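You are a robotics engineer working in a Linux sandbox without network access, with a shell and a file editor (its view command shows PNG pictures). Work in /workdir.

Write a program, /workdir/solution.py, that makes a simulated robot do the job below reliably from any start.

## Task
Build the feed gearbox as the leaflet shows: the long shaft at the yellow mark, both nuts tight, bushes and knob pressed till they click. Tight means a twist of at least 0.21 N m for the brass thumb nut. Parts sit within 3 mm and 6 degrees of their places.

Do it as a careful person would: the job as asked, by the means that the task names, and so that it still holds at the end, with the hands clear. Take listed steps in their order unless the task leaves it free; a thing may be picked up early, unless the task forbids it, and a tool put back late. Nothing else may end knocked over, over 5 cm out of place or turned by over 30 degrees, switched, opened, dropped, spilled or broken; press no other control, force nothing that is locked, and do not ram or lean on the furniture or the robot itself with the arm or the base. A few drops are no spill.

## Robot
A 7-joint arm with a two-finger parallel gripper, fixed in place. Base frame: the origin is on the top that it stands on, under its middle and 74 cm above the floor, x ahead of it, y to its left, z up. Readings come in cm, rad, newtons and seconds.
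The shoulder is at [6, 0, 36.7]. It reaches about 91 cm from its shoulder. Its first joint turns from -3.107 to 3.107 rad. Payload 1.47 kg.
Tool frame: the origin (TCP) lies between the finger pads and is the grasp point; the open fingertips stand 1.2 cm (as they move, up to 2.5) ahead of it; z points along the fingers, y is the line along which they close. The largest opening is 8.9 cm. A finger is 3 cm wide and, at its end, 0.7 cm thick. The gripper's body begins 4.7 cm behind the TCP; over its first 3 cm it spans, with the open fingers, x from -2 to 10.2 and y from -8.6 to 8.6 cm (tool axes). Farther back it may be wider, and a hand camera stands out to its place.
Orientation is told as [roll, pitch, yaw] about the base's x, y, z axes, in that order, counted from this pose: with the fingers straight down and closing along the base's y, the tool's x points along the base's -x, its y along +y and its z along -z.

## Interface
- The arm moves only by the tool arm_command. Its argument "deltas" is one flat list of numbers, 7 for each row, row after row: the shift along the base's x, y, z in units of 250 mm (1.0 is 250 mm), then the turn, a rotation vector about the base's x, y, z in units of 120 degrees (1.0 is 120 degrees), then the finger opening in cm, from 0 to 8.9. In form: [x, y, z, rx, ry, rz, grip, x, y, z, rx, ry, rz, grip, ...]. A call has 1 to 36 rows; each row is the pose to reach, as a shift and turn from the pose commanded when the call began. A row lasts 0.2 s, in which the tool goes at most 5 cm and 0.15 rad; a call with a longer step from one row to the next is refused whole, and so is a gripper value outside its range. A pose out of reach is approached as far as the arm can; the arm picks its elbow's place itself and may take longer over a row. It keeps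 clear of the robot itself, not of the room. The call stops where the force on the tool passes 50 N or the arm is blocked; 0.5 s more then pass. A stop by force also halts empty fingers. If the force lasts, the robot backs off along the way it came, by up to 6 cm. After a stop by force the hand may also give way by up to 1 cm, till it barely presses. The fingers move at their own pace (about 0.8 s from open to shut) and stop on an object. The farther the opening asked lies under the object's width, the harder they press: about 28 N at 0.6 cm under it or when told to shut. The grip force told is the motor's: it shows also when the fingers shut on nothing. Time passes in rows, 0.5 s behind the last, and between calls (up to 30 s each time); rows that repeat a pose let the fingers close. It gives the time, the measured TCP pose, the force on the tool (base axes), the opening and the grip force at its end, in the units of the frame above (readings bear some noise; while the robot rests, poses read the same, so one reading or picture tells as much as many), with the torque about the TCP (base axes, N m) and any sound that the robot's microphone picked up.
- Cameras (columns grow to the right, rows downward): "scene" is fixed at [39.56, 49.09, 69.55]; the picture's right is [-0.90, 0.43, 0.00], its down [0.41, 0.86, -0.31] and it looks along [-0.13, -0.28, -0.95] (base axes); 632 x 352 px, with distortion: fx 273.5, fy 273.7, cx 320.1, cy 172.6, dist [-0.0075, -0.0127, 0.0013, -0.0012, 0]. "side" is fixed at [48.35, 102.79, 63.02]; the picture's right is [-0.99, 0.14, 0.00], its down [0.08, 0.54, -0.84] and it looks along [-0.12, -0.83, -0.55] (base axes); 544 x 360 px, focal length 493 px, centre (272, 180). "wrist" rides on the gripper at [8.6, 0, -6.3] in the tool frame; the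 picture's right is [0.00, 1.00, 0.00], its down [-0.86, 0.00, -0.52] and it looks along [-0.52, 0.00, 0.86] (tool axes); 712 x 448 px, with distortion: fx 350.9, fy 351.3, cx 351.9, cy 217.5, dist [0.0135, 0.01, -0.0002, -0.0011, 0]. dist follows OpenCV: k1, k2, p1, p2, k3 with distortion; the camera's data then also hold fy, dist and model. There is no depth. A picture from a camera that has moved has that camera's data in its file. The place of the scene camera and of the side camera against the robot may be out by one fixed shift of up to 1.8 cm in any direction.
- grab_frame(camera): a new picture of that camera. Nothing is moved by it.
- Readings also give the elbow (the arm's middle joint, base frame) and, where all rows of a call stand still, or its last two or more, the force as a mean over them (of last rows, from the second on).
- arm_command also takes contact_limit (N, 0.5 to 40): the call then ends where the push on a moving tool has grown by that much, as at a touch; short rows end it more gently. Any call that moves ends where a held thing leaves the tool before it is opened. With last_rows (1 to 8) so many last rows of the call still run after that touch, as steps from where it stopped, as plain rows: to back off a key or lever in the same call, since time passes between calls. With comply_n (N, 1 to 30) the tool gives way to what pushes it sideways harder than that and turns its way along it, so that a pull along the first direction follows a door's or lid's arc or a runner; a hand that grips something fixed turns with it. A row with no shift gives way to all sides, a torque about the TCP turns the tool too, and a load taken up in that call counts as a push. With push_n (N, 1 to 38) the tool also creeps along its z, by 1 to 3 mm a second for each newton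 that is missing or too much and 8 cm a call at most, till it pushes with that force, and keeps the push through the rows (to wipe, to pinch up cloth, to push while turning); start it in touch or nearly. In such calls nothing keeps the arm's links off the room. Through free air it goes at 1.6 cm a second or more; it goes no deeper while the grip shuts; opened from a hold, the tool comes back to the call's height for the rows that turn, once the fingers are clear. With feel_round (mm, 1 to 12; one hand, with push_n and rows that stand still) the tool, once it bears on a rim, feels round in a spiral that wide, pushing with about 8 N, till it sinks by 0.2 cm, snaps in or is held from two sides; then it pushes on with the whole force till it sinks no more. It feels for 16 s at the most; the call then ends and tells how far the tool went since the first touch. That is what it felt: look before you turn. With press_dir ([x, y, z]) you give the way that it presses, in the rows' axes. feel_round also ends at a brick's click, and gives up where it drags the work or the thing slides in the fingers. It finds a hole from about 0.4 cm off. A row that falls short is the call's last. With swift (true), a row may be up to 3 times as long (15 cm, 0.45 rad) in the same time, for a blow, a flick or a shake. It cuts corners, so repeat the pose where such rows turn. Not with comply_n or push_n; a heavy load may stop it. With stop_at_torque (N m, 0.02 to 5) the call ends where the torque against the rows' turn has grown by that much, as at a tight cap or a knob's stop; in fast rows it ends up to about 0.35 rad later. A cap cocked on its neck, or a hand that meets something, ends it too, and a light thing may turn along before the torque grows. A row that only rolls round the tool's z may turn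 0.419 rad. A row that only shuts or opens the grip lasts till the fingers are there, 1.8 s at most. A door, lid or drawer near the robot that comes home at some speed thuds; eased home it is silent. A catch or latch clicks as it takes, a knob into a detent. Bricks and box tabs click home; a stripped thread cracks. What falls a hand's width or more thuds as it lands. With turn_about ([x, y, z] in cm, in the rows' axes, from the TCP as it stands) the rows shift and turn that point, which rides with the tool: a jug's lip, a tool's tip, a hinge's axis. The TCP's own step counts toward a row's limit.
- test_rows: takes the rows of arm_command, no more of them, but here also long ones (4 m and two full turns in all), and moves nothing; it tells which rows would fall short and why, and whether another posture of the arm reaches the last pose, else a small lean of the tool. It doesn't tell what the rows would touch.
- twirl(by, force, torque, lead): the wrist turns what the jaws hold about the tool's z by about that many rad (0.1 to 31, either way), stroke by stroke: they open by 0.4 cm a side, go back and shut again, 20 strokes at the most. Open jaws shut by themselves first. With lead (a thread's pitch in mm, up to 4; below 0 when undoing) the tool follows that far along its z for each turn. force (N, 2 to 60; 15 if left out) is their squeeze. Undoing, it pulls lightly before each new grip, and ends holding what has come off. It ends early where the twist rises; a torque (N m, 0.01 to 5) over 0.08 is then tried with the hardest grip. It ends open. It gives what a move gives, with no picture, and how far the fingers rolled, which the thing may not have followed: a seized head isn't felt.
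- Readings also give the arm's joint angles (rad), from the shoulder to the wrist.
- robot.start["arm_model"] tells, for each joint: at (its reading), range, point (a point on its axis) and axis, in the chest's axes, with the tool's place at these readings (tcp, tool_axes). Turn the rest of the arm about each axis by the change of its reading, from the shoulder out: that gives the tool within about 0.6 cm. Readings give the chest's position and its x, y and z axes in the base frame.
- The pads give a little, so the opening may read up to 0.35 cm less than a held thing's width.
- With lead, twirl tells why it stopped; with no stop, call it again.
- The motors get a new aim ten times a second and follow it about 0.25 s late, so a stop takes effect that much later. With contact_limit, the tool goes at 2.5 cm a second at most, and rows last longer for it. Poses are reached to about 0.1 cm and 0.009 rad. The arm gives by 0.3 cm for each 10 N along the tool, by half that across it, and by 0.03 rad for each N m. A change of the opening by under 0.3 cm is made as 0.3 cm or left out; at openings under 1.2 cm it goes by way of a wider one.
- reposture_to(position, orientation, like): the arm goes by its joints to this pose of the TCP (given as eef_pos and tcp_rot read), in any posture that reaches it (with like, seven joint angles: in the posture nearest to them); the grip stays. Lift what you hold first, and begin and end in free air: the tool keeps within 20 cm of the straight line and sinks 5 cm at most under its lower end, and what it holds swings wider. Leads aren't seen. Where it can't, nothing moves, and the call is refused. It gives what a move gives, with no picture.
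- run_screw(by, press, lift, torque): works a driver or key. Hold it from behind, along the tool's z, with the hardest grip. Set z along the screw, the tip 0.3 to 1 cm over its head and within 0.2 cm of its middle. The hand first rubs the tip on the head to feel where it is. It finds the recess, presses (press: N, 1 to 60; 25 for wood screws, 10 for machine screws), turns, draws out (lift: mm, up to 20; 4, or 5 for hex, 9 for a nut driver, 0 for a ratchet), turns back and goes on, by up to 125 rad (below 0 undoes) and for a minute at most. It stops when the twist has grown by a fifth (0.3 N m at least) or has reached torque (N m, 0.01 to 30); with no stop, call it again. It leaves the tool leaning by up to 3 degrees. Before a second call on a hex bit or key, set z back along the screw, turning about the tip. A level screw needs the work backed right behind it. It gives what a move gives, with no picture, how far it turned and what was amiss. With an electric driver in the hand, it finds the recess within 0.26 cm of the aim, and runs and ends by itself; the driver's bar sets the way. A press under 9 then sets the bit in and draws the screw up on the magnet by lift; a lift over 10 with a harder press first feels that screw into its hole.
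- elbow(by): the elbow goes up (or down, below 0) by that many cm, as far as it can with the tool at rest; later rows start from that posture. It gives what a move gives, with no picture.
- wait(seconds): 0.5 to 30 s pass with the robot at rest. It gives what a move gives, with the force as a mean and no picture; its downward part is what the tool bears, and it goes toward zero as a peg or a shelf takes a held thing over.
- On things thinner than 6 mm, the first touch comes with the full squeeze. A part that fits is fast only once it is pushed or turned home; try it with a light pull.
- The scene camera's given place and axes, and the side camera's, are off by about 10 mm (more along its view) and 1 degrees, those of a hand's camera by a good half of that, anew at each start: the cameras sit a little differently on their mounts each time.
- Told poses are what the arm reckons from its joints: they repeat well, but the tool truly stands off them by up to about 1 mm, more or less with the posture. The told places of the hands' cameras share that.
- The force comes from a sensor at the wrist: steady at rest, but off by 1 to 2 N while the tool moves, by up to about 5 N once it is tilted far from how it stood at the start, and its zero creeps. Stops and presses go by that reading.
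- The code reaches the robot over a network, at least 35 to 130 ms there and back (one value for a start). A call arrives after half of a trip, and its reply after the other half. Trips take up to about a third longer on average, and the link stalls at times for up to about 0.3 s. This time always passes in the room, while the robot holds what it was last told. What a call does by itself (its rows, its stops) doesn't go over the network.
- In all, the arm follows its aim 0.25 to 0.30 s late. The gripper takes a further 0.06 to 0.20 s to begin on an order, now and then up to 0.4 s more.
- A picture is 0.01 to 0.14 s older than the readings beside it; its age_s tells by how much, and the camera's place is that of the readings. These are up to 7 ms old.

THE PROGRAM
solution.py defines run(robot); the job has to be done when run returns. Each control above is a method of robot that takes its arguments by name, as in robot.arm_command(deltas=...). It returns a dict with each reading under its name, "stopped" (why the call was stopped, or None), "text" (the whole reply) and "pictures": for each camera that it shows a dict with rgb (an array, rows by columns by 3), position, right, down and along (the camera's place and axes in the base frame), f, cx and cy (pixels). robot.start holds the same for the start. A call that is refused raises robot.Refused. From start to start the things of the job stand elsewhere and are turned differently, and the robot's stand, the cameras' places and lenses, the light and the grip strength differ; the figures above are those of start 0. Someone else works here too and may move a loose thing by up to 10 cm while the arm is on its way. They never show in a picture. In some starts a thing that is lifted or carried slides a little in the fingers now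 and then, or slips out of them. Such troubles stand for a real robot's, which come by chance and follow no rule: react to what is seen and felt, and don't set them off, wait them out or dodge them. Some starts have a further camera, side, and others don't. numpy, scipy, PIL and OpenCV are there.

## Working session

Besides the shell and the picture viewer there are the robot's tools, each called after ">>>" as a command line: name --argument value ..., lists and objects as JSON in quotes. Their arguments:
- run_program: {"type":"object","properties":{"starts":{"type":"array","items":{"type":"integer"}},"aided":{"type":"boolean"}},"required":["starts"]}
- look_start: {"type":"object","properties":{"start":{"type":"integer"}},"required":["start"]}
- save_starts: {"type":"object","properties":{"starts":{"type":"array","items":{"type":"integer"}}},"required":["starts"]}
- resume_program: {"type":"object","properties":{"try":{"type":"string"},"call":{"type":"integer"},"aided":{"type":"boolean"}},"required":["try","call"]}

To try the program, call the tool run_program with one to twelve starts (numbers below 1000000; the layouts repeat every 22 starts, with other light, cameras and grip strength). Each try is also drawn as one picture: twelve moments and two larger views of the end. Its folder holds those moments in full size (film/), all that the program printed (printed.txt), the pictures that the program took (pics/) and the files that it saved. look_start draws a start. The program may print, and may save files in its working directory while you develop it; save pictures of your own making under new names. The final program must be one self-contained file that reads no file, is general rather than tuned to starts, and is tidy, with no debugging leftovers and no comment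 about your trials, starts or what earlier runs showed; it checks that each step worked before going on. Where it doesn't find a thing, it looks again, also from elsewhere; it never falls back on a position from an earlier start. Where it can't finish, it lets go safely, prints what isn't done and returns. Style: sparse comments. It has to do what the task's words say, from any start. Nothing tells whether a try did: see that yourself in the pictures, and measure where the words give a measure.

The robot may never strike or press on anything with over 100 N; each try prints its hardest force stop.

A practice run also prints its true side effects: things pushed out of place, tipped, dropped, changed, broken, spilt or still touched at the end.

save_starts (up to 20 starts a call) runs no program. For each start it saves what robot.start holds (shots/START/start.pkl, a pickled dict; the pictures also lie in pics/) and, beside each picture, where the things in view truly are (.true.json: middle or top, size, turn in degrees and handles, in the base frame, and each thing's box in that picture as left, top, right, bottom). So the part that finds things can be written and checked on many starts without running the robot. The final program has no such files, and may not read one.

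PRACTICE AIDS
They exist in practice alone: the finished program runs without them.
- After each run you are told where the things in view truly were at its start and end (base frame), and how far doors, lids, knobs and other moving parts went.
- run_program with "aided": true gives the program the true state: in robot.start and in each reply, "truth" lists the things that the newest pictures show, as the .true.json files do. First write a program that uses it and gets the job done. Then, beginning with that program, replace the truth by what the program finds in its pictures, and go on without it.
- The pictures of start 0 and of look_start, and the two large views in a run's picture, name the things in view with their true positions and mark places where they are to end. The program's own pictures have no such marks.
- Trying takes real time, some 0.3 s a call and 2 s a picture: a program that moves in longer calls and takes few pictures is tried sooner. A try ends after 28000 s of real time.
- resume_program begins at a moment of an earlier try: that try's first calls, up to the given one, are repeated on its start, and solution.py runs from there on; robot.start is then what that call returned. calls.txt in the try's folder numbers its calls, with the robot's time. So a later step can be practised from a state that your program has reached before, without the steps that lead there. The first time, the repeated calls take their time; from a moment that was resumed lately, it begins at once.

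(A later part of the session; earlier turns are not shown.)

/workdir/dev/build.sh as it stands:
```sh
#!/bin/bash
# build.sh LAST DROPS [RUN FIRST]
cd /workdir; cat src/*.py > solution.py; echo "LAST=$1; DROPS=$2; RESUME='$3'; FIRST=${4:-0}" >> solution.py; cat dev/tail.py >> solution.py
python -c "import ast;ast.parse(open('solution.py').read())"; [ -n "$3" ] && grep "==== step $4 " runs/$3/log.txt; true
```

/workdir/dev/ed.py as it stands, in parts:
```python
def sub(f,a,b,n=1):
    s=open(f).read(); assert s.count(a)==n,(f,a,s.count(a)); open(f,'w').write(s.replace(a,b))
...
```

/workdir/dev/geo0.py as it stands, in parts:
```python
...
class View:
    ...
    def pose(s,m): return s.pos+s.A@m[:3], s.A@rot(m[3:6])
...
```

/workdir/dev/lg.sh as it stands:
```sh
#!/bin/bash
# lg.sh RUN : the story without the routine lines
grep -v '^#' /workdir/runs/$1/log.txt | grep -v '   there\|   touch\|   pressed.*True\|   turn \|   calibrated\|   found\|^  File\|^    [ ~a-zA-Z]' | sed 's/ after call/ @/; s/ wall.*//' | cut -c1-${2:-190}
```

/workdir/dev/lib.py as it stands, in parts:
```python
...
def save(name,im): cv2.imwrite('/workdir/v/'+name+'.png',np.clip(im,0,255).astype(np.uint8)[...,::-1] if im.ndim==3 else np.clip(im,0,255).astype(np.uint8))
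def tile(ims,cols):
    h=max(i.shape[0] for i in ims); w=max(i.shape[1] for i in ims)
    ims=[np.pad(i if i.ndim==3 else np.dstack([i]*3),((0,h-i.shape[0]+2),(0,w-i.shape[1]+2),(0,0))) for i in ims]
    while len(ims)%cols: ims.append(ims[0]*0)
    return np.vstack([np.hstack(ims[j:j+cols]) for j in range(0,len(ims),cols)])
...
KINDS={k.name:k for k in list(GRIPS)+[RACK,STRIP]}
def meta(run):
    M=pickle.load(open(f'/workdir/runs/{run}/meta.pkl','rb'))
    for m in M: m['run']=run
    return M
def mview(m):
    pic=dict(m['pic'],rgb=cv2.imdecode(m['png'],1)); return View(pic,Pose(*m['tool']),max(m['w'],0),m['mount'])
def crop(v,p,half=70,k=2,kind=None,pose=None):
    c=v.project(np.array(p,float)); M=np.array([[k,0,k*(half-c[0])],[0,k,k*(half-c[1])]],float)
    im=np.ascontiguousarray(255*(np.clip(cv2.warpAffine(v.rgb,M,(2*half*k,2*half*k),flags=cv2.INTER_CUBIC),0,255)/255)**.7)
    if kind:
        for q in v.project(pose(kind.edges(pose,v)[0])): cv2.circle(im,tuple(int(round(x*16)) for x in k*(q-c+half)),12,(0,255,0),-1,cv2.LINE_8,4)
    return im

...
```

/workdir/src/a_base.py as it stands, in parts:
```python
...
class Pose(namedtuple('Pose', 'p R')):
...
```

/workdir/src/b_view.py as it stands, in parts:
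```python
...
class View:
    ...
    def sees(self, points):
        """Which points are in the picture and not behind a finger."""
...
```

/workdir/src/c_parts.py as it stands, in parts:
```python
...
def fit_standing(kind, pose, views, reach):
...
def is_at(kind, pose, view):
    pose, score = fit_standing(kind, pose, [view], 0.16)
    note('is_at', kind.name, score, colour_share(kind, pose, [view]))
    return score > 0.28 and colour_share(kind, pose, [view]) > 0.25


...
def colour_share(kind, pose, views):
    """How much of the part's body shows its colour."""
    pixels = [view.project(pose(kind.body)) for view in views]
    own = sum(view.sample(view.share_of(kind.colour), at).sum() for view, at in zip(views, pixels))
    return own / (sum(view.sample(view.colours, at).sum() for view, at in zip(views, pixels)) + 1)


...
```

```bash
cd /workdir && grep calibrated runs/0{19,20}*/log.txt | cut -c1-200; cat dev/lib.py dev/show.py; ls runs/020_start31
```

```text
runs/019_start23/log.txt:   calibrated [0.096, 0.145, 0.139, -0.002, -0.003, -0.002] [39.93, 22.26, 0.0] 44.97 0.11
runs/019_start23/log.txt:   calibrated [0.021, 0.241, 0.227, -0.001, -0.001, -0.003] [39.92, 22.23, 0.0] 45.07 0.14
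runs/019_start25/log.txt:   calibrated [0.223, 0.041, -0.317, -0.009, -0.0, 0.0] [43.38, 25.7, 0.0] 45.04 0.14
runs/019_start25/log.txt:   calibrated [0.239, 0.049, -0.299, -0.009, -0.0, 0.0] [43.38, 25.68, 0.0] 45.06 0.14
runs/019_start26/log.txt:   calibrated [-0.08, 0.083, -0.859, 0.0, -0.008, 0.002] [49.03, -7.52, 0.0] -0.05 0.10
runs/019_start26/log.txt:   calibrated [-0.156, 0.011, -0.817, -0.001, -0.006, 0.001] [49.03, -7.53, 0.0] -0.04 0.11
runs/019_start28/log.txt:   calibrated [0.291, -0.255, -0.038, -0.003, 0.002, -0.0] [39.87, 29.36, 0.0] 44.96 0.12
runs/019_start28/log.txt:   calibrated [0.231, -0.3, -0.038, -0.005, 0.004, 0.001] [39.9, 29.33, 0.0] 44.91 0.13
runs/019_start29/log.txt:   calibrated [-0.816, 0.213, 0.159, -0.006, 0.005, 0.01] [43.57, 25.9, 0.0] 45.03 0.12
runs/019_start29/log.txt:   calibrated [-0.66, 0.156, 0.206, -0.008, 0.002, 0.011] [43.58, 25.84, 0.0] 45.00 0.13
runs/019_start31/log.txt:   calibrated [0.738, -0.757, 0.073, -0.013, 0.002, -0.004] [43.72, 25.79, 0.0] 45.15 0.15
runs/019_start31/log.txt:   calibrated [0.533, -0.49, 0.096, -0.008, 0.006, -0.004] [43.66, 25.78, 0.0] 45.13 0.18
runs/019_start36/log.txt:   calibrated [0.401, -0.709, 0.376, 0.002, 0.0, 0.003] [40.08, 22.27, 0.0] 44.98 0.10
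runs/019_start36/log.txt:   calibrated [0.247, -0.727, 0.411, 0.001, 0.003, 0.003] [40.06, 22.24, 0.0] 44.99 0.13
runs/020_start31/log.txt:   calibrated [0.875, -0.457, -0.066, -0.006, 0.002, -0.001] [43.81, 25.69, 0.0] 44.91 0.19
runs/020_start31/log.txt:   calibrated [0.523, -0.397, 0.064, -0.005, 0.008, -0.005] [43.67, 25.76, 0.0] 45.20 0.22
runs/020_start35/log.txt:   calibrated [-0.146, 0.393, 0.141, 0.004, 0.002, -0.009] [40.02, 22.2, 0.0] 45.05 0.10
runs/020_start35/log.txt:   calibrated [-0.221, 0.325, 0.183, 0.003, 0.004, -0.008] [40.03, 22.23, 0.0] 45.02 0.12
import glob,pickle,sys,time
exec(''.join(open(f).read() for f in sorted(glob.glob('/workdir/src/*.py'))))
S=[1,2,4,6,7,8,13,14,15,16,18,19]
def load(s,mount=None):
    sh=pickle.load(open(f'/workdir/runs/007_start{s}/shots.pkl','rb'))
    return [View(x['pic'],Pose(x['p'],x['R']),x['w'],np.zeros(6) if mount is None else mount) for x in sh],sh
def truth(sh):
    T={}
    for x in sh:
        for t in x.get('truth',[]): T[(t['name'],tuple(t['centre']))]=t
    return list(T.values())
def save(name,im): cv2.imwrite('/workdir/v/'+name+'.png',np.clip(im,0,255).astype(np.uint8)[...,::-1] if im.ndim==3 else np.clip(im,0,255).astype(np.uint8))
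def tile(ims,cols):
    h=max(i.shape[0] for i in ims); w=max(i.shape[1] for i in ims)
    ims=[np.pad(i if i.ndim==3 else np.dstack([i]*3),((0,h-i.shape[0]+2),(0,w-i.shape[1]+2),(0,0))) for i in ims]
    while len(ims)%cols: ims.append(ims[0]*0)
    return np.vstack([np.hstack(ims[j:j+cols]) for j in range(0,len(ims),cols)])
def loadcal(s):
    m,p,y=pickle.load(open('/workdir/dev/cal.pkl','rb'))[s]
    V,sh=load(s,m); return V,sh,upright(p[0],p[1],0,y)
M0=np.array([0.3994,0.404,0.7947,-0.0063,0.0003,-0.006])
def loadrun(path,m=M0):
    sh=pickle.load(open(f'/workdir/runs/{path}/shots.pkl','rb'))
    return [View(x['pic'],Pose(x['p'],x['R']),x['w'],m) for x in sh]
def ortho(w,pose,hx,hy,z,k=60,gamma=.7,grid=True):
    u,v=np.meshgrid(np.arange(-hx*k,hx*k+1)/k,np.arange(hy*k,-hy*k-1,-1)/k)
    im=255*(np.clip(w.sample(w.rgb,w.project(pose(np.dstack([u,v,0*u+z])))),0,255)/255)**gamma
    im=np.ascontiguousarray(im)
    if grid:
        for x in np.arange(-int(hx),hx+.01,.5):
            for y in np.arange(-int(hy),hy+.01,.5): cv2.circle(im,(int(round((x+hx)*k)),int(round((hy-y)*k))),1 if (x%1 or y%1) else 2,(0,255,255),-1)
    return im
def vert(w,p,hx,z0,z1,k=60,gamma=.7):
    d=w.camera.p-np.r_[p[:2],0]; s=np.array([-d[1],d[0],0])/math.hypot(*d[:2])
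    u,v=np.meshgrid(np.arange(-hx*k,hx*k+1)/k,np.arange(z1*k,z0*k-1,-1)/k)
    P=np.r_[p[:2],0]+u[...,None]*s+v[...,None]*UP
    im=np.ascontiguousarray(255*(np.clip(w.sample(w.rgb,w.project(P)),0,255)/255)**gamma)
    for x in np.arange(-int(hx),hx+.01,.5):
        for y in np.arange(math.ceil(z0),z1+.01,.5): cv2.circle(im,(int(round((x+hx)*k)),int(round((z1-y)*k))),1 if (x%1 or y%1) else 2,(0,255,255),-1)
    return im

KINDS={k.name:k for k in list(GRIPS)+[RACK,STRIP]}
def meta(run):
    M=pickle.load(open(f'/workdir/runs/{run}/meta.pkl','rb'))
    for m in M: m['run']=run
    return M
def mview(m):
    pic=dict(m['pic'],rgb=cv2.imdecode(m['png'],1)); return View(pic,Pose(*m['tool']),max(m['w'],0),m['mount'])
def crop(v,p,half=70,k=2,kind=None,pose=None):
    c=v.project(np.array(p,float)); M=np.array([[k,0,k*(half-c[0])],[0,k,k*(half-c[1])]],float)
    im=np.ascontiguousarray(255*(np.clip(cv2.warpAffine(v.rgb,M,(2*half*k,2*half*k),flags=cv2.INTER_CUBIC),0,255)/255)**.7)
    if kind:
        for q in v.project(pose(kind.edges(pose,v)[0])): cv2.circle(im,tuple(int(round(x*16)) for x in k*(q-c+half)),12,(0,255,0),-1,cv2.LINE_8,4)
    return im

VERBOSE=[False]
def note(*a):
    if VERBOSE[0]: print('  ',*[np.round(x,2).tolist() if isinstance(x,(np.ndarray,float)) else x for x in a])
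def tag(*a): pass
class Up(pickle.Unpickler):
    def persistent_load(s,i): return KINDS[i[1]] if i[0]=='k' else s.robot if i[0]=='r' else globals()[i[1]]
def state(run,i,robot=None):
    u=Up(open(f'/workdir/runs/{run}/state{i}.pkl','rb')); u.robot=robot; return u.load()[0]
exec(open('/workdir/dev/lib.py').read())
M=meta(sys.argv[1]); k=float(sys.argv[2]); ims=[]
for i in map(int,sys.argv[3:]):
    im=np.ascontiguousarray(255*(mview(M[i]).rgb/255)**.7); im=cv2.resize(im,None,fx=k,fy=k,interpolation=cv2.INTER_AREA); cv2.putText(im,str(i),(2,16),0,.6,(255,255,0),2); ims.append(im)
save('show',tile(ims,2 if k>.7 else 3))
calls.txt
film
film.png
log.txt
meta.pkl
pics
printed.txt
solution.py
state0.pkl
state1.pkl
state10.pkl
state2.pkl
state3.pkl
state4.pkl
state5.pkl
state6.pkl
state7.pkl
state8.pkl
state9.pkl
```

```bash
cd /workdir && cat > dev/isat.py <<'E'
exec(open('/workdir/dev/lib.py').read())
ims=[]
for run in sys.argv[1:]:
    M=meta(run)
    F=[m for m in M if m['tag']=='fitted']
    H=[m for m in M if m['tag']=='held']
    for i,m in enumerate(M):
        if m['tag']!='fitted': continue
        k=KINDS[m['kind']]; pose=Pose(*m['pose']); v=mview(m)
        p,s=fit_standing(k,pose,[v],0.16); c=colour_share(k,p,[v])
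        # absent: the previous 'fitted' view
        prev=[x for x in M[:i] if x['tag']=='fitted']
        out=[]
        for x in prev[-3:]:
            w=mview(x)
            if w.sees(pose(k.body)).mean()>.6:
                q,s2=fit_standing(k,pose,[w],0.16); out.append((round(s2,2),round(float(colour_share(k,q,[w])),2)))
        print(run,i,k.name,round(s,2),round(float(c),2),'absent',out)
        ims.append(crop(v,pose(k.middle),70,2,k,p))
save('isat',tile(ims,7))
E
python dev/isat.py 020_start31 020_start35
```

```text
020_start31 77 long shaft 0.46 0.46 absent []
020_start31 81 short shaft 0.45 0.3 absent [(0.29, 0.19)]
020_start31 85 short shaft 0.44 0.44 absent [(0.23, 0.21)]
020_start31 89 small gear 0.35 0.78 absent [(0.15, 0.13), (0.17, 0.1), (0.35, 0.2)]
020_start31 93 large gear 0.51 0.94 absent [(0.15, 0.21), (0.21, 0.06), (0.16, 0.26)]
020_start31 97 spacer 0.45 0.4 absent [(0.36, 0.35), (0.21, 0.11)]
020_start31 101 spacer 0.61 0.44 absent [(0.27, 0.0), (0.28, 0.0)]
020_start35 51 long shaft 0.5 0.39 absent []
020_start35 55 short shaft 0.5 0.34 absent [(0.28, 0.18)]
020_start35 59 short shaft 0.51 0.32 absent [(0.28, 0.2)]
020_start35 63 small gear 0.41 0.72 absent [(0.17, 0.13), (0.27, 0.06), (0.29, 0.31)]
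020_start35 67 large gear 0.61 0.92 absent [(0.15, 0.15), (0.16, 0.06), (0.18, 0.31)]
020_start35 85 spacer 0.52 0.33 absent [(0.37, 0.38), (0.23, 0.28), (0.23, 0.24)]
020_start35 89 spacer 0.71 0.53 absent [(0.29, 0.01), (0.28, 0.02)]
```

View /workdir/v/isat.png

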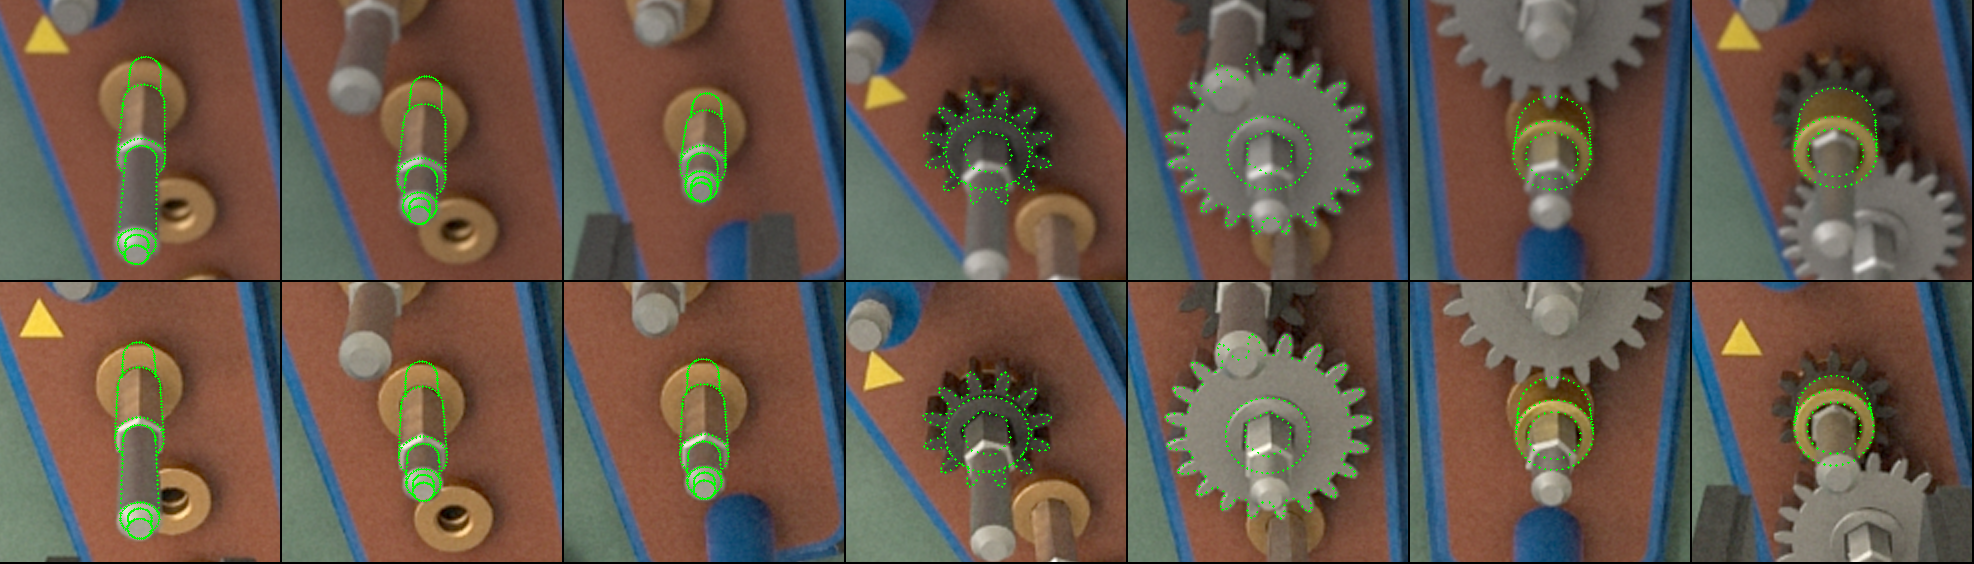

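```bash
cd /workdir && cat dev/ed.py && python - <<'E'
exec(open('/workdir/dev/ed.py').read())
sub(c, "    return score > 0.28 and colour_share(kind, pose, [view]) > 0.25\n", "    return score + 0.5 * colour_share(kind, pose, [view]) > 0.5\n")
E
grep -n "def is_at" -A5 src/c_parts.py; dev/build.sh 19 3
```

```text
def sub(f,a,b,n=1):
    s=open(f).read(); assert s.count(a)==n,(f,a,s.count(a)); open(f,'w').write(s.replace(a,b))
def between(f,a,b,new):
    s=open(f).read(); i=s.index(a); j=s.index(b,i) if b else len(s); open(f,'w').write(s[:i]+new+s[j:])
a,b,c,d,e,f,g=['/workdir/src/'+n+'.py' for n in 'a_base b_view c_parts d_bench e_arm f_hand g_job'.split()]
183:def is_at(kind, pose, view):
184-    pose, score = fit_standing(kind, pose, [view], 0.16)
185-    note('is_at', kind.name, score, colour_share(kind, pose, [view]))
186-    return score + 0.5 * colour_share(kind, pose, [view]) > 0.5
187-
188-
```

>>> run_program --starts '[23,25,26,28,29,36]' --aided true

```text
start 23: the simulator could not run this start; take another

start 25: the simulator could not run this start; take another

start 26: the simulator could not run this start; take another

start 28: the simulator could not run this start; take another

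start 29: the program ran to its end; ended at 2998 s after 1209 calls; force stops 0; side effects: none; picture: runs/021_start29/film.png
truly, at the start (base frame, cm): long gear shaft middle [65.8, 36.8, 5.1], turned -135.0 degrees; shaft washer middle [36.1, 7.1, 2.1], turned -135.0 degrees; short gear shaft middle [69.1, 40.2, 4.1], turned -135.0 degrees; shaft washer middle [32.2, 3.2, 2.1], turned -135.0 degrees; short gear shaft middle [62.4, 33.4, 4.1], turned -135.0 degrees; shaft washer middle [28.3, -0.7, 2.1], turned -135.0 degrees; small gear middle [20.7, 23.1, 0.8], turned 127.0 degrees; large gear middle [17.8, 6.3, 0.8], turned -134.0 degrees; small gear middle [38.5, 39.0, 0.8], turned -8.0 degrees; large gear middle [33.0, 25.3, 0.8], turned 121.0 degrees; gear spacer middle [45.2, 54.2, 0.8], turned 120.0 degrees; gear spacer middle [44.0, 18.0, 0.8], turned 112.0 degrees; gear bridge middle [44.8, 9.7, 0.5], turned 45.0 degrees; flanged bush middle [64.9, 51.7, 1.2], turned -54.0 degrees; flanged bush middle [56.5, 30.0, 1.2], turned -35.0 degrees; flanged bush middle [58.9, 40.8, 1.2], turned 81.0 degrees
truly, at the end (base frame, cm): long gear shaft middle [46.3, 28.6, 5.5], turned -120.0 degrees; shaft washer middle [46.3, 28.6, 6.7], turned -114.0 degrees; short gear shaft middle [40.6, 23.0, 4.5], turned -122.0 degrees; shaft washer middle [43.5, 25.8, 6.7], turned -35.0 degrees; short gear shaft middle [43.5, 25.8, 4.5], turned -111.0 degrees; shaft washer middle [40.6, 22.9, 6.7], turned -104.0 degrees; small gear middle [43.5, 25.8, 5.7], turned 129.0 degrees; large gear middle [40.6, 23.0, 5.7], turned -122.0 degrees; small gear middle [46.3, 28.6, 4.1], turned 0.0 degrees; large gear middle [43.5, 25.8, 4.1], turned 9.0 degrees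; gear spacer middle [46.3, 28.6, 5.7], turned 100.0 degrees; gear spacer middle [40.7, 23.0, 4.1], turned 12.0 degrees; gear bridge middle [43.5, 25.8, 7.5], turned 45.0 degrees; flanged bush middle [43.5, 25.8, 2.2], turned -61.0 degrees; flanged bush middle [40.7, 23.0, 2.2], turned 119.0 degrees; flanged bush middle [46.3, 28.6, 2.2], turned 72.0 degrees
done
cpu 735

start 36: the program ran to its end; ended at 2184 s after 918 calls; force stops 0; side effects: none; picture: runs/021_start36/film.png
truly, at the start (base frame, cm): long gear shaft middle [62.2, 33.2, 5.1], turned -135.0 degrees; shaft washer middle [32.5, 3.5, 2.1], turned -135.0 degrees; short gear shaft middle [65.6, 36.6, 4.0], turned -135.0 degrees; shaft washer middle [28.6, -0.4, 2.1], turned -135.0 degrees; short gear shaft middle [58.8, 29.8, 4.0], turned -135.0 degrees; shaft washer middle [24.7, -4.2, 2.1], turned -135.0 degrees; small gear middle [22.5, 17.1, 0.8], turned -134.0 degrees; large gear middle [17.0, 2.9, 0.8], turned -109.0 degrees; small gear middle [44.1, 35.8, 0.8], turned -149.0 degrees; large gear middle [24.9, 8.2, 0.8], turned -174.0 degrees; gear spacer middle [21.2, 28.9, 0.8], turned -57.0 degrees; gear spacer middle [32.0, -9.1, 0.8], turned 103.0 degrees; gear bridge middle [35.1, 37.4, 0.5], turned 58.0 degrees; flanged bush middle [63.2, 55.3, 1.2], turned 130.0 degrees; flanged bush middle [53.2, 42.5, 1.2], turned -85.0 degrees; flanged bush middle [49.0, 24.2, 1.2], turned 76.0 degrees
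truly, at the end (base frame, cm): long gear shaft middle [42.8, 25.1, 5.5], turned -120.0 degrees; shaft washer middle [42.8, 25.1, 6.7], turned -36.0 degrees; short gear shaft middle [40.0, 22.3, 4.5], turned -111.0 degrees; shaft washer middle [40.0, 22.2, 6.7], turned -104.0 degrees; short gear shaft middle [37.1, 19.4, 4.5], turned -151.0 degrees; shaft washer middle [37.1, 19.4, 6.7], turned -93.0 degrees; small gear middle [40.0, 22.2, 5.7], turned 129.0 degrees; large gear middle [37.1, 19.4, 5.7], turned -32.0 degrees; small gear middle [42.8, 25.1, 4.1], turned 120.0 degrees; large gear middle [40.0, 22.2, 4.1], turned -171.0 degrees; gear spacer middle [37.2, 19.4, 4.1], turned -73.0 degrees; gear spacer middle [42.8, 25.1, 5.7], turned 153.0 degrees; gear bridge middle [40.0, 22.2, 7.5], turned 45.0 degrees; flanged bush middle [37.1, 19.4, 2.2], turned 42.0 degrees; flanged bush middle [40.0, 22.3, 2.2], turned -95.0 degrees; flanged bush middle [42.8, 25.1, 2.2], turned 146.0 degrees
done
cpu 525
```

```bash
cd /workdir; ls runs | tail -8; for s in 23 25 26 28; do ls -la runs/021_start$s 2>/dev/null | head -8; tail -3 runs/021_start$s/log.txt 2>/dev/null | cut -c1-200; done; free -m; nproc; df -h /workdir /tmp; du -sh runs
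```

```text
020_start31
020_start35
021_start23
021_start25
021_start26
021_start28
021_start29
021_start36
total 131396
drwxr-xr-x  4 agent agent     4096 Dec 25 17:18 .
drwxr-xr-x 59 agent agent     4096 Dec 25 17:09 ..
drwxr-xr-x  2 agent agent    20480 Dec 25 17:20 .link
-rw-r--r--  1 agent agent    27094 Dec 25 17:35 log.txt
drwxr-xr-x  2 agent agent     4096 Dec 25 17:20 pics
-rw-r--r--  1 agent agent        0 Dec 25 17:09 printed.txt
-rw-r--r--  1 agent agent    97778 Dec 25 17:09 solution.py
#305 look 61
   identify [23.63, -2.4, 0.6] [('long shaft', 0.86)]
   stray long shaft [59.1, 32.93, 0.58] 90.00 0.00
total 80732
drwxr-xr-x  4 agent agent     4096 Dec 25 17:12 .
drwxr-xr-x 59 agent agent     4096 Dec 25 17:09 ..
drwxr-xr-x  2 agent agent    20480 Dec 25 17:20 .link
-rw-r--r--  1 agent agent    24422 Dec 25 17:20 log.txt
drwxr-xr-x  2 agent agent     4096 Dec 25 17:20 pics
-rw-r--r--  1 agent agent        0 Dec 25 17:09 printed.txt
-rw-r--r--  1 agent agent    97778 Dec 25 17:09 solution.py
   sink 1.05 1.11 [0.035, 0.031]
#280 arm_  t528 p[43.41, 25.74, 5.28] yaw-150.1 F[0.2, -0.2, -0.4] Tz0.0 w3.12 q 
#281 arm_  t529 p[43.37, 25.65, 6.83] yaw-150.1 F[0.0, 0.0, -0.7] Tz0.0 w3.12 q 
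total 164212
drwxr-xr-x  4 agent agent     4096 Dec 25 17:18 .
drwxr-xr-x 59 agent agent     4096 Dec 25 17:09 ..
drwxr-xr-x  2 agent agent    20480 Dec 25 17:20 .link
-rw-r--r--  1 agent agent    29879 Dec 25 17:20 log.txt
drwxr-xr-x  2 agent agent     4096 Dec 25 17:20 pics
-rw-r--r--  1 agent agent        0 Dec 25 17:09 printed.txt
-rw-r--r--  1 agent agent    97778 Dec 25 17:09 solution.py
#319 repo  t565 p[67.49, -18.77, 16.3] yaw85.9 F[-0.3, -0.2, 0.1] Tz-0.02 w0.0 q-0.3 0.8 0.0 1.4 -0.0 1.0 1.4 
#320 arm_  t566 p[67.5, -18.78, 16.29] yaw86.0 F[-0.4, -0.1, 0.1] Tz-0.02 w0.0 q 
#321 look 58
total 98584
drwxr-xr-x  4 agent agent     4096 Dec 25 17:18 .
drwxr-xr-x 59 agent agent     4096 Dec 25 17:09 ..
drwxr-xr-x  2 agent agent    20480 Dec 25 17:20 .link
-rw-r--r--  1 agent agent    26226 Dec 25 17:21 log.txt
drwxr-xr-x  2 agent agent     4096 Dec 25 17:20 pics
-rw-r--r--  1 agent agent        0 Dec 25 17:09 printed.txt
-rw-r--r--  1 agent agent    97778 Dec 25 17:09 solution.py
#297 repo  t558 p[50.71, 13.39, 14.1] yaw59.4 F[0.4, 0.2, -0.2] Tz-0.01 w0.0 q0.3 0.3 -0.0 2.3 0.0 0.6 2.4 
#298 arm_  t559 p[50.76, 13.43, 14.08] yaw59.4 F[0.4, 0.2, 0.1] Tz-0.01 w0.0 q 
#299 look 66
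               total        used        free      shared  buff/cache   available
Mem:            3984         359        2852          13        1001        3625
Swap:              0           0           0
2
Filesystem      Size  Used Avail Use% Mounted on
/dev/vda        252G   11G   71G  14% /
/dev/vda        252G   11G   71G  14% /
9.2G	runs
```

```bash
cd /workdir && dev/lg.sh 021_start29 170 | grep -v '   locate\|   plan\|   hold 0.0[08] 0.00'; echo ======; dev/lg.sh 021_start36 170 | grep -v '   locate\|   plan\|   hold 0.0[08] 0.00'
```

```text
   surveyed 10 0
==== step 0 bush @ 48
   grasp bush [56.67, 30.05, 4.14] -160.00 0.00 3.50 0.67 2.40
   TROUBLE the bush slipped out of the fingers
   spots [[12.0, -16.0, 1.1], [12.3, -16.0, 0.6]] ['bush']
   identify [12.03, -16.01, 1.14] [('bush', 1.27)]
   stray bush [63.42, 23.02, 0.0] 0.00 0.00
   TROUBLE there is no place to look from
   spots [] ['bush']
   TROUBLE there is no place to look from
   spots [] ['bush']
   TROUBLE there is no place to look from
   spots [] ['bush']
   spots [] ['bush']
   surveyed 9 0
   spots [[33.5, 3.2, 1.1], [21.5, -0.3, 1.1], [12.0, -16.0, 1.1], [12.1, -16.9, 0.6], [6.0, 2.0, 3.2]] ['bush']
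   identify [33.48, 3.18, 1.14] [('bush', 1.41)]
   stray bush [64.98, 51.75, 0.0] 0.00 -0.00
   identify [21.5, -0.31, 1.14] [('bush', 1.31)]
   stray bush [59.01, 40.81, 0.0] 0.00 -0.00
   identify [12.02, -16.04, 1.14] [('bush', 1.15)]
   stray bush [63.41, 22.99, 0.0] 0.00 -0.00
   grasp bush [59.02, 40.83, 4.14] -140.00 0.00 3.50 0.67 2.40
   sink 1.05 1.12 [4.03, 0.0]
==== step 1 bush @ 220
   grasp bush [64.75, 51.56, 4.24] -140.00 24.00 3.50 0.61 2.40
   sink 0.00 -0.01 [-2.05, 14.0]
   parked bush 0.00 24.24
   identify [-2.0, 14.0, 1.14] [('bush', 1.28)]
   stray bush [32.22, 34.24, 0.0] 0.00 -0.00
   grasp bush [32.21, 34.28, 4.14] -130.00 0.00 3.50 0.67 2.40
   sink 1.05 1.13 [0.086, 0.013]
==== step 2 bush @ 282
   TROUBLE the bush lies where the fingers cannot get at it
   spots [[12.0, -16.0, 1.1], [12.5, -16.4, 0.6]] ['bush']
   identify [12.01, -16.0, 1.14] [('bush', 1.14)]
   stray bush [63.43, 22.97, 0.0] 0.00 -0.00
   grasp bush [63.26, 24.01, 3.92] -80.00 -24.00 3.50 0.61 2.40
   sink 0.00 -0.02 [-1.97, 14.01]
   parked bush 0.00 -24.12
   identify [-2.0, 14.0, 1.14] [('bush', 1.3)]
   stray bush [32.31, 34.28, 0.0] 0.00 -0.00
   grasp bush [32.35, 34.28, 4.14] -130.00 0.00 3.50 0.67 2.40
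   TROUBLE the bush slipped out of the fingers
   spots [[2.6, 17.5, 0.6]] ['bush']
   identify [2.6, 17.45, 0.6] [('bush', 1.19)]
   stray bush [33.08, 40.09, 2.27] 180.00 0.00
   grasp bush [34.01, 41.74, 3.13] -120.00 -37.00 2.62 0.61 1.52
   sink 1.61 1.67 [-9.05, 15.82]
   parked bush 102.00 40.99
   identify [-8.0, 16.0, 1.38] [('bush', 0.94)]
   stray bush [25.92, 29.93, 0.72] 74.66 0.00
   grasp bush [27.05, 31.84, 3.52] -121.04 -24.00 3.50 0.53 2.40
   sink 0.00 0.03 [-0.0, 20.02]
   parked bush 0.00 50.54
   identify [0.0, 20.0, 1.14] [('bush', 1.28)]
   stray bush [29.48, 40.08, 0.0] 0.00 -0.00
   grasp bush [29.48, 40.12, 4.14] -120.00 0.00 3.50 0.67 2.40
   sink 1.05 1.12 [-3.97, -0.01]
==== step 3 long shaft @ 530
   grasp long shaft [65.85, 36.79, 6.33] -164.82 0.00 2.20 1.50 1.10
   sink 1.02 1.11 [4.04, 0.01]
   is_at long shaft 0.46 0.39
==== step 4 short shaft @ 554
   grasp short shaft [62.47, 33.42, 6.33] -164.96 0.00 2.20 1.50 1.10
   sink 1.02 1.02 [0.038, 0.046]
   is_at short shaft 0.47 0.28
==== step 5 short shaft @ 577
   grasp short shaft [69.07, 40.16, 6.38] -164.96 16.00 2.20 1.47 1.10
   sink 1.02 0.95 [-3.98, 0.0]
   is_at short shaft 0.45 0.43
==== step 6 small gear @ 601
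   grasp small gear [38.61, 39.06, 2.89] -142.97 0.00 4.47 1.00 3.37
   PRACTICE DROP small gear [38.62, 39.01, 13.26] 4.97 3.95
   TROUBLE the small gear slipped out of the fingers
   spots [[5.8, 12.8, 0.8], [18.7, -7.8, 2.8]] ['small gear']
   identify [5.79, 12.8, 0.8] [('small gear', 0.85)]
   stray small gear [38.61, 38.99, 0.0] 0.00 -0.00
   grasp small gear [38.62, 39.02, 2.89] -142.78 0.00 4.47 1.00 3.37
   TROUBLE the small gear slipped out of the fingers
   spots [[5.8, 12.8, 0.8]] ['small gear']
   identify [5.76, 12.79, 0.8] [('small gear', 0.87)]
   stray small gear [38.6, 38.96, 0.0] 0.00 -0.00
   grasp small gear [38.63, 38.98, 2.89] -141.80 0.00 4.47 1.00 3.37
   sink 4.92 4.59 [3.99, 0.05]
   sink 3.30 3.30 [4.03, 0.04]
   is_at small gear 0.39 0.78
==== step 7 large gear @ 749
   grasp large gear [33.07, 25.33, 2.64] -50.34 0.00 6.50 1.00 5.40
   sink 4.92 4.61 [-0.006, 0.004]
   sink 3.30 3.34 [-0.033, 0.048]
   is_at large gear 0.55 0.93
==== step 8 spacer @ 775
   grasp spacer [44.66, 17.43, 2.9] -50.00 0.00 3.10 0.70 2.00
   hold 0.16 0.00 0.08 0.59
   sink 3.30 3.30 [-3.96, 0.05]
   is_at spacer 0.54 0.41
==== step 9 spacer @ 798
   grasp spacer [45.32, 54.22, 2.9] -130.00 0.00 3.10 1.23 2.00
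   sink 4.90 4.92 [4.04, -0.0]
   is_at spacer 0.62 0.44
==== step 10 small gear @ 821
   grasp small gear [20.78, 23.18, 2.89] -127.73 0.00 4.47 1.00 3.37
   sink 6.52 6.23 [-0.024, -0.059]
   sink 4.90 4.91 [0.04, -0.024]
   is_at small gear 0.37 0.97
==== step 11 large gear @ 847
   grasp large gear [18.77, 6.73, 2.82] -162.00 -16.00 6.50 0.64 5.40
   sink 6.52 6.21 [-3.99, 0.02]
   sink 4.90 4.92 [-3.96, 0.01]
   is_at large gear 0.59 0.96
==== step 12 washer @ 873
REFUSED reposture_to it found no way there; nothing moved
   grasp washer [36.17, 7.11, 4.29] -170.00 0.00 3.50 0.55 2.40
   sink 7.10 6.79 [4.03, 0.01]
   is_at washer 0.57 0.71
==== step 13 washer @ 896
   grasp washer [32.27, 3.21, 4.29] -100.00 0.00 3.50 0.55 2.40
   PRACTICE DROP washer [32.29, 3.24, 12.64] 9.30 5.87
   TROUBLE the washer slipped out of the fingers
   spots [[-26.4, -6.5, 1.5]] ['washer']
   identify [-26.41, -6.47, 1.5] [('washer', 1.14)]
   stray washer [29.49, 2.57, 0.86] 0.00 0.90
   grasp washer [29.43, 2.59, 3.53] -140.00 0.00 3.50 0.27 2.40
   sink 7.10 6.84 [0.007, -0.002]
   is_at washer 0.66 0.72
==== step 14 washer @ 982
   grasp washer [28.46, -0.7, 4.3] 180.00 -8.00 3.50 0.54 2.40
   sink 7.10 6.81 [-4.0, -0.02]
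   is_at washer 0.56 0.69
==== step 15 bridge @ 1006
   grasp bridge [44.98, 9.8, 2.76] -135.00 0.00 4.10 0.72 3.00
   PRACTICE DROP bridge [45.03, 9.83, 12.95] 4.31 4.83
   TROUBLE the bridge slipped out of the fingers
   spots [[-10.3, -12.4, 0.5], [-8.8, 4.2, 0.9]] ['bridge']
   identify [-10.35, -12.41, 0.48] [('bridge', 1.52)]
   stray bridge [45.08, 9.72, 0.0] 0.00 0.00
   grasp bridge [45.08, 9.72, 2.76] -134.80 0.00 4.10 0.72 3.00
   sink 7.00 7.03 [0.035, 0.026]
   is_at bridge 0.66 0.94
==== step 16 thumb nut @ 1092
   grasp thumb nut [50.54, 41.16, 2.94] -140.00 0.00 3.90 1.06 2.80
   sink 8.70 8.68 [8.56, 0.04]
   is_at thumb nut 0.82 0.74
==== step 17 thumb nut @ 1116
   grasp thumb nut [22.85, 14.74, 2.96] -140.00 -8.00 3.90 1.05 2.80
   sink 0.00 0.02 [-0.01, 11.02]
   parked thumb nut 0.00 -8.08
   identify [-0.0, 11.0, 0.74] [('thumb nut', 1.47)]
   stray thumb nut [35.79, 33.56, 0.0] 0.00 -0.00
   grasp thumb nut [35.81, 33.55, 2.94] -130.00 0.00 3.90 1.06 2.80
   sink 8.70 8.69 [-8.57, 0.03]
   is_at thumb nut 0.81 0.77
==== step 18 knob @ 1173
   grasp knob [28.5, 19.87, 3.71] -140.00 0.00 4.10 1.38 3.00
   sink 8.72 8.73 [4.04, -0.03]
==== step 19 end @ 1202
======
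   surveyed 8 0
==== step 0 bush @ 41
   grasp bush [49.68, 23.67, 4.14] 140.00 0.00 3.50 0.67 2.40
   sink 1.05 1.12 [4.04, 0.02]
==== step 1 bush @ 71
   grasp bush [53.34, 42.48, 4.14] -140.00 0.00 3.50 0.67 2.40
   sink 1.05 1.11 [0.027, 0.019]
==== step 2 bush @ 100
   grasp bush [63.07, 55.04, 4.24] -140.00 24.00 3.50 0.61 2.40
   sink 0.00 -0.01 [18.04, 1.04]
   parked bush 0.00 23.89
   identify [18.0, 1.0, 1.14] [('bush', 1.25)]
   stray bush [52.1, 35.75, 0.0] 0.00 -0.00
   grasp bush [52.12, 35.77, 4.14] -140.00 0.00 3.50 0.67 2.40
   sink 1.05 1.13 [-4.0, 0.05]
==== step 3 long shaft @ 164
   grasp long shaft [62.34, 33.2, 6.33] -165.23 0.00 2.20 1.50 1.10
   sink 1.02 1.01 [3.99, 0.03]
   is_at long shaft 0.49 0.42
==== step 4 short shaft @ 188
   grasp short shaft [58.92, 29.85, 6.33] -165.14 0.00 2.20 1.50 1.10
   PRACTICE DROP short shaft [59.0, 29.89, 15.9] 9.78 9.11
   TROUBLE the short shaft slipped out of the fingers
   spots [[22.9, -13.3, 0.6]] ['short shaft']
   identify [22.88, -13.31, 0.6] [('short shaft', 0.85)]
   stray short shaft [62.51, 30.03, 0.58] 90.00 0.00
   grasp short shaft [65.72, 36.59, 6.33] -164.84 0.00 2.20 1.50 1.10
   sink 1.02 1.01 [-0.002, 0.05]
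   is_at short shaft 0.48 0.28
==== step 5 short shaft @ 274
   shove [18.9, -12.0, 2.6] [24.4, -12.3, 2.6]
   TROUBLE the short shaft had to be pushed clear
   spots [[25.8, -13.7, 0.6], [28.2, -7.9, 2.8], [18.6, -7.9, 2.8]] ['short shaft']
   identify [25.85, -13.71, 0.6] [('short shaft', 0.81)]
   stray short shaft [66.32, 33.89, 0.58] 90.00 0.00
   grasp short shaft [67.73, 31.25, 2.6] -61.98 0.00 2.20 0.51 1.10
   TROUBLE the short shaft is stuck
   spots [[25.9, -13.8, 0.6], [28.2, -7.9, 2.8], [18.6, -7.9, 2.8]] ['short shaft']
   identify [25.9, -13.78, 0.6] [('short shaft', 0.86)]
   stray short shaft [66.36, 33.78, 0.58] 90.00 0.00
   grasp short shaft [67.87, 31.21, 2.6] -59.93 0.00 2.20 0.51 1.10
   sink 0.63 0.58 [23.47, 9.05]
   parked short shaft 90.00 0.17
   identify [20.0, 9.0, 0.63] [('short shaft', 0.89)]
   stray short shaft [50.37, 45.21, 0.58] 90.00 0.00
   grasp short shaft [46.68, 41.19, 2.71] -134.80 57.00 2.20 0.30 1.10
   hold 0.00 3.00 0.15 0.63
   hold 0.00 -3.00 0.09 0.62
   sink 1.02 1.10 [-4.03, 0.04]
   is_at short shaft 0.55 0.45
==== step 6 small gear @ 443
   grasp small gear [44.19, 35.82, 2.89] -73.59 0.00 4.47 1.00 3.37
   sink 4.92 4.58 [4.02, 0.01]
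   sink 3.30 3.29 [4.0, 0.02]
   is_at small gear 0.43 0.76
==== step 7 large gear @ 470
   grasp large gear [25.02, 8.21, 2.68] -164.53 -8.00 6.50 0.97 5.40
   PRACTICE DROP large gear [25.0, 8.17, 13.27] 3.86 10.79
   TROUBLE the large gear slipped out of the fingers
   spots [[-20.6, 0.7, 0.8], [18.7, -7.8, 2.8], [28.2, -7.9, 2.8]] ['large gear']
   identify [-20.6, 0.67, 0.8] [('large gear', 1.25)]
   stray large gear [24.98, 8.11, 0.0] 0.00 0.00
   grasp large gear [25.04, 8.15, 2.68] -163.46 -8.00 6.50 0.97 5.40
   sink 4.92 4.60 [-0.038, -0.003]
   sink 3.30 3.30 [0.017, -0.003]
   is_at large gear 0.61 0.91
==== step 8 spacer @ 552
   grasp spacer [21.06, 28.5, 2.9] -120.00 0.00 3.10 1.10 2.00
   sink 3.30 3.30 [-3.98, 0.01]
   is_at spacer 0.52 0.33
==== step 9 spacer @ 575
   grasp spacer [32.04, -9.11, 2.9] 160.00 0.00 3.10 1.23 2.00
   sink 4.90 4.87 [4.03, 0.01]
   is_at spacer 0.65 0.41
==== step 10 small gear @ 599
   grasp small gear [22.56, 17.13, 2.89] -59.06 0.00 4.47 1.00 3.37
   sink 6.52 6.23 [0.011, -0.017]
   sink 4.90 4.92 [-0.03, 0.024]
   is_at small gear 0.47 0.93
==== step 11 large gear @ 626
   grasp large gear [17.37, 2.95, 2.91] -172.83 -24.00 6.50 0.79 5.40
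   sink 0.00 0.02 [17.09, 7.96]
   parked large gear 0.00 -23.84
   identify [17.0, 8.0, 0.8] [('large gear', 1.28)]
   stray large gear [46.58, 39.93, 0.0] 0.00 0.00
   grasp large gear [46.59, 39.93, 2.64] 170.98 0.00 6.50 1.00 5.40
   sink 6.52 6.22 [-4.02, 0.01]
   sink 4.90 4.88 [-4.05, 0.05]
   is_at large gear 0.65 0.96
==== step 12 washer @ 684
   grasp washer [32.62, 3.51, 4.29] -170.00 0.00 3.50 0.55 2.40
   PRACTICE DROP washer [32.68, 3.5, 12.62] 8.29 4.46
   TROUBLE the washer slipped out of the fingers
   spots [] ['washer']
   identify [-18.47, -8.04, 2.7] [('washer', 1.23)]
   stray washer [32.62, 3.55, 1.9] 0.00 1.94
   grasp washer [32.59, 3.6, 4.29] 120.00 0.00 3.50 0.55 2.40
   sink 7.10 6.81 [4.0, 0.02]
   is_at washer 0.60 0.75
==== step 13 washer @ 763
   grasp washer [28.78, -0.38, 4.3] 180.00 -8.00 3.50 0.54 2.40
   sink 7.10 6.76 [-0.009, -0.009]
   is_at washer 0.66 0.70
==== step 14 washer @ 787
   grasp washer [24.9, -4.24, 4.3] 170.00 -8.00 3.50 0.54 2.40
   sink 7.10 6.84 [-3.97, 0.03]
   is_at washer 0.60 0.71
==== step 15 bridge @ 810
   grasp bridge [35.24, 37.4, 2.76] -122.30 0.00 4.10 0.72 3.00
   sink 7.00 6.99 [0.045, 0.02]
   is_at bridge 0.68 0.93
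==== step 16 thumb nut @ 834
   grasp thumb nut [26.02, 24.82, 2.94] -130.00 0.00 3.90 1.06 2.80
   sink 8.70 8.67 [8.56, 0.07]
   is_at thumb nut 0.80 0.73
==== step 17 thumb nut @ 858
   grasp thumb nut [49.28, 52.7, 2.94] -130.00 0.00 3.90 1.06 2.80
   sink 8.70 8.59 [-8.63, 0.07]
   is_at thumb nut 0.84 0.65
==== step 18 knob @ 883
   grasp knob [18.23, 19.9, 3.71] -160.00 0.00 4.10 1.38 3.00
   sink 8.72 8.73 [4.04, -0.0]
==== step 19 end @ 912
```

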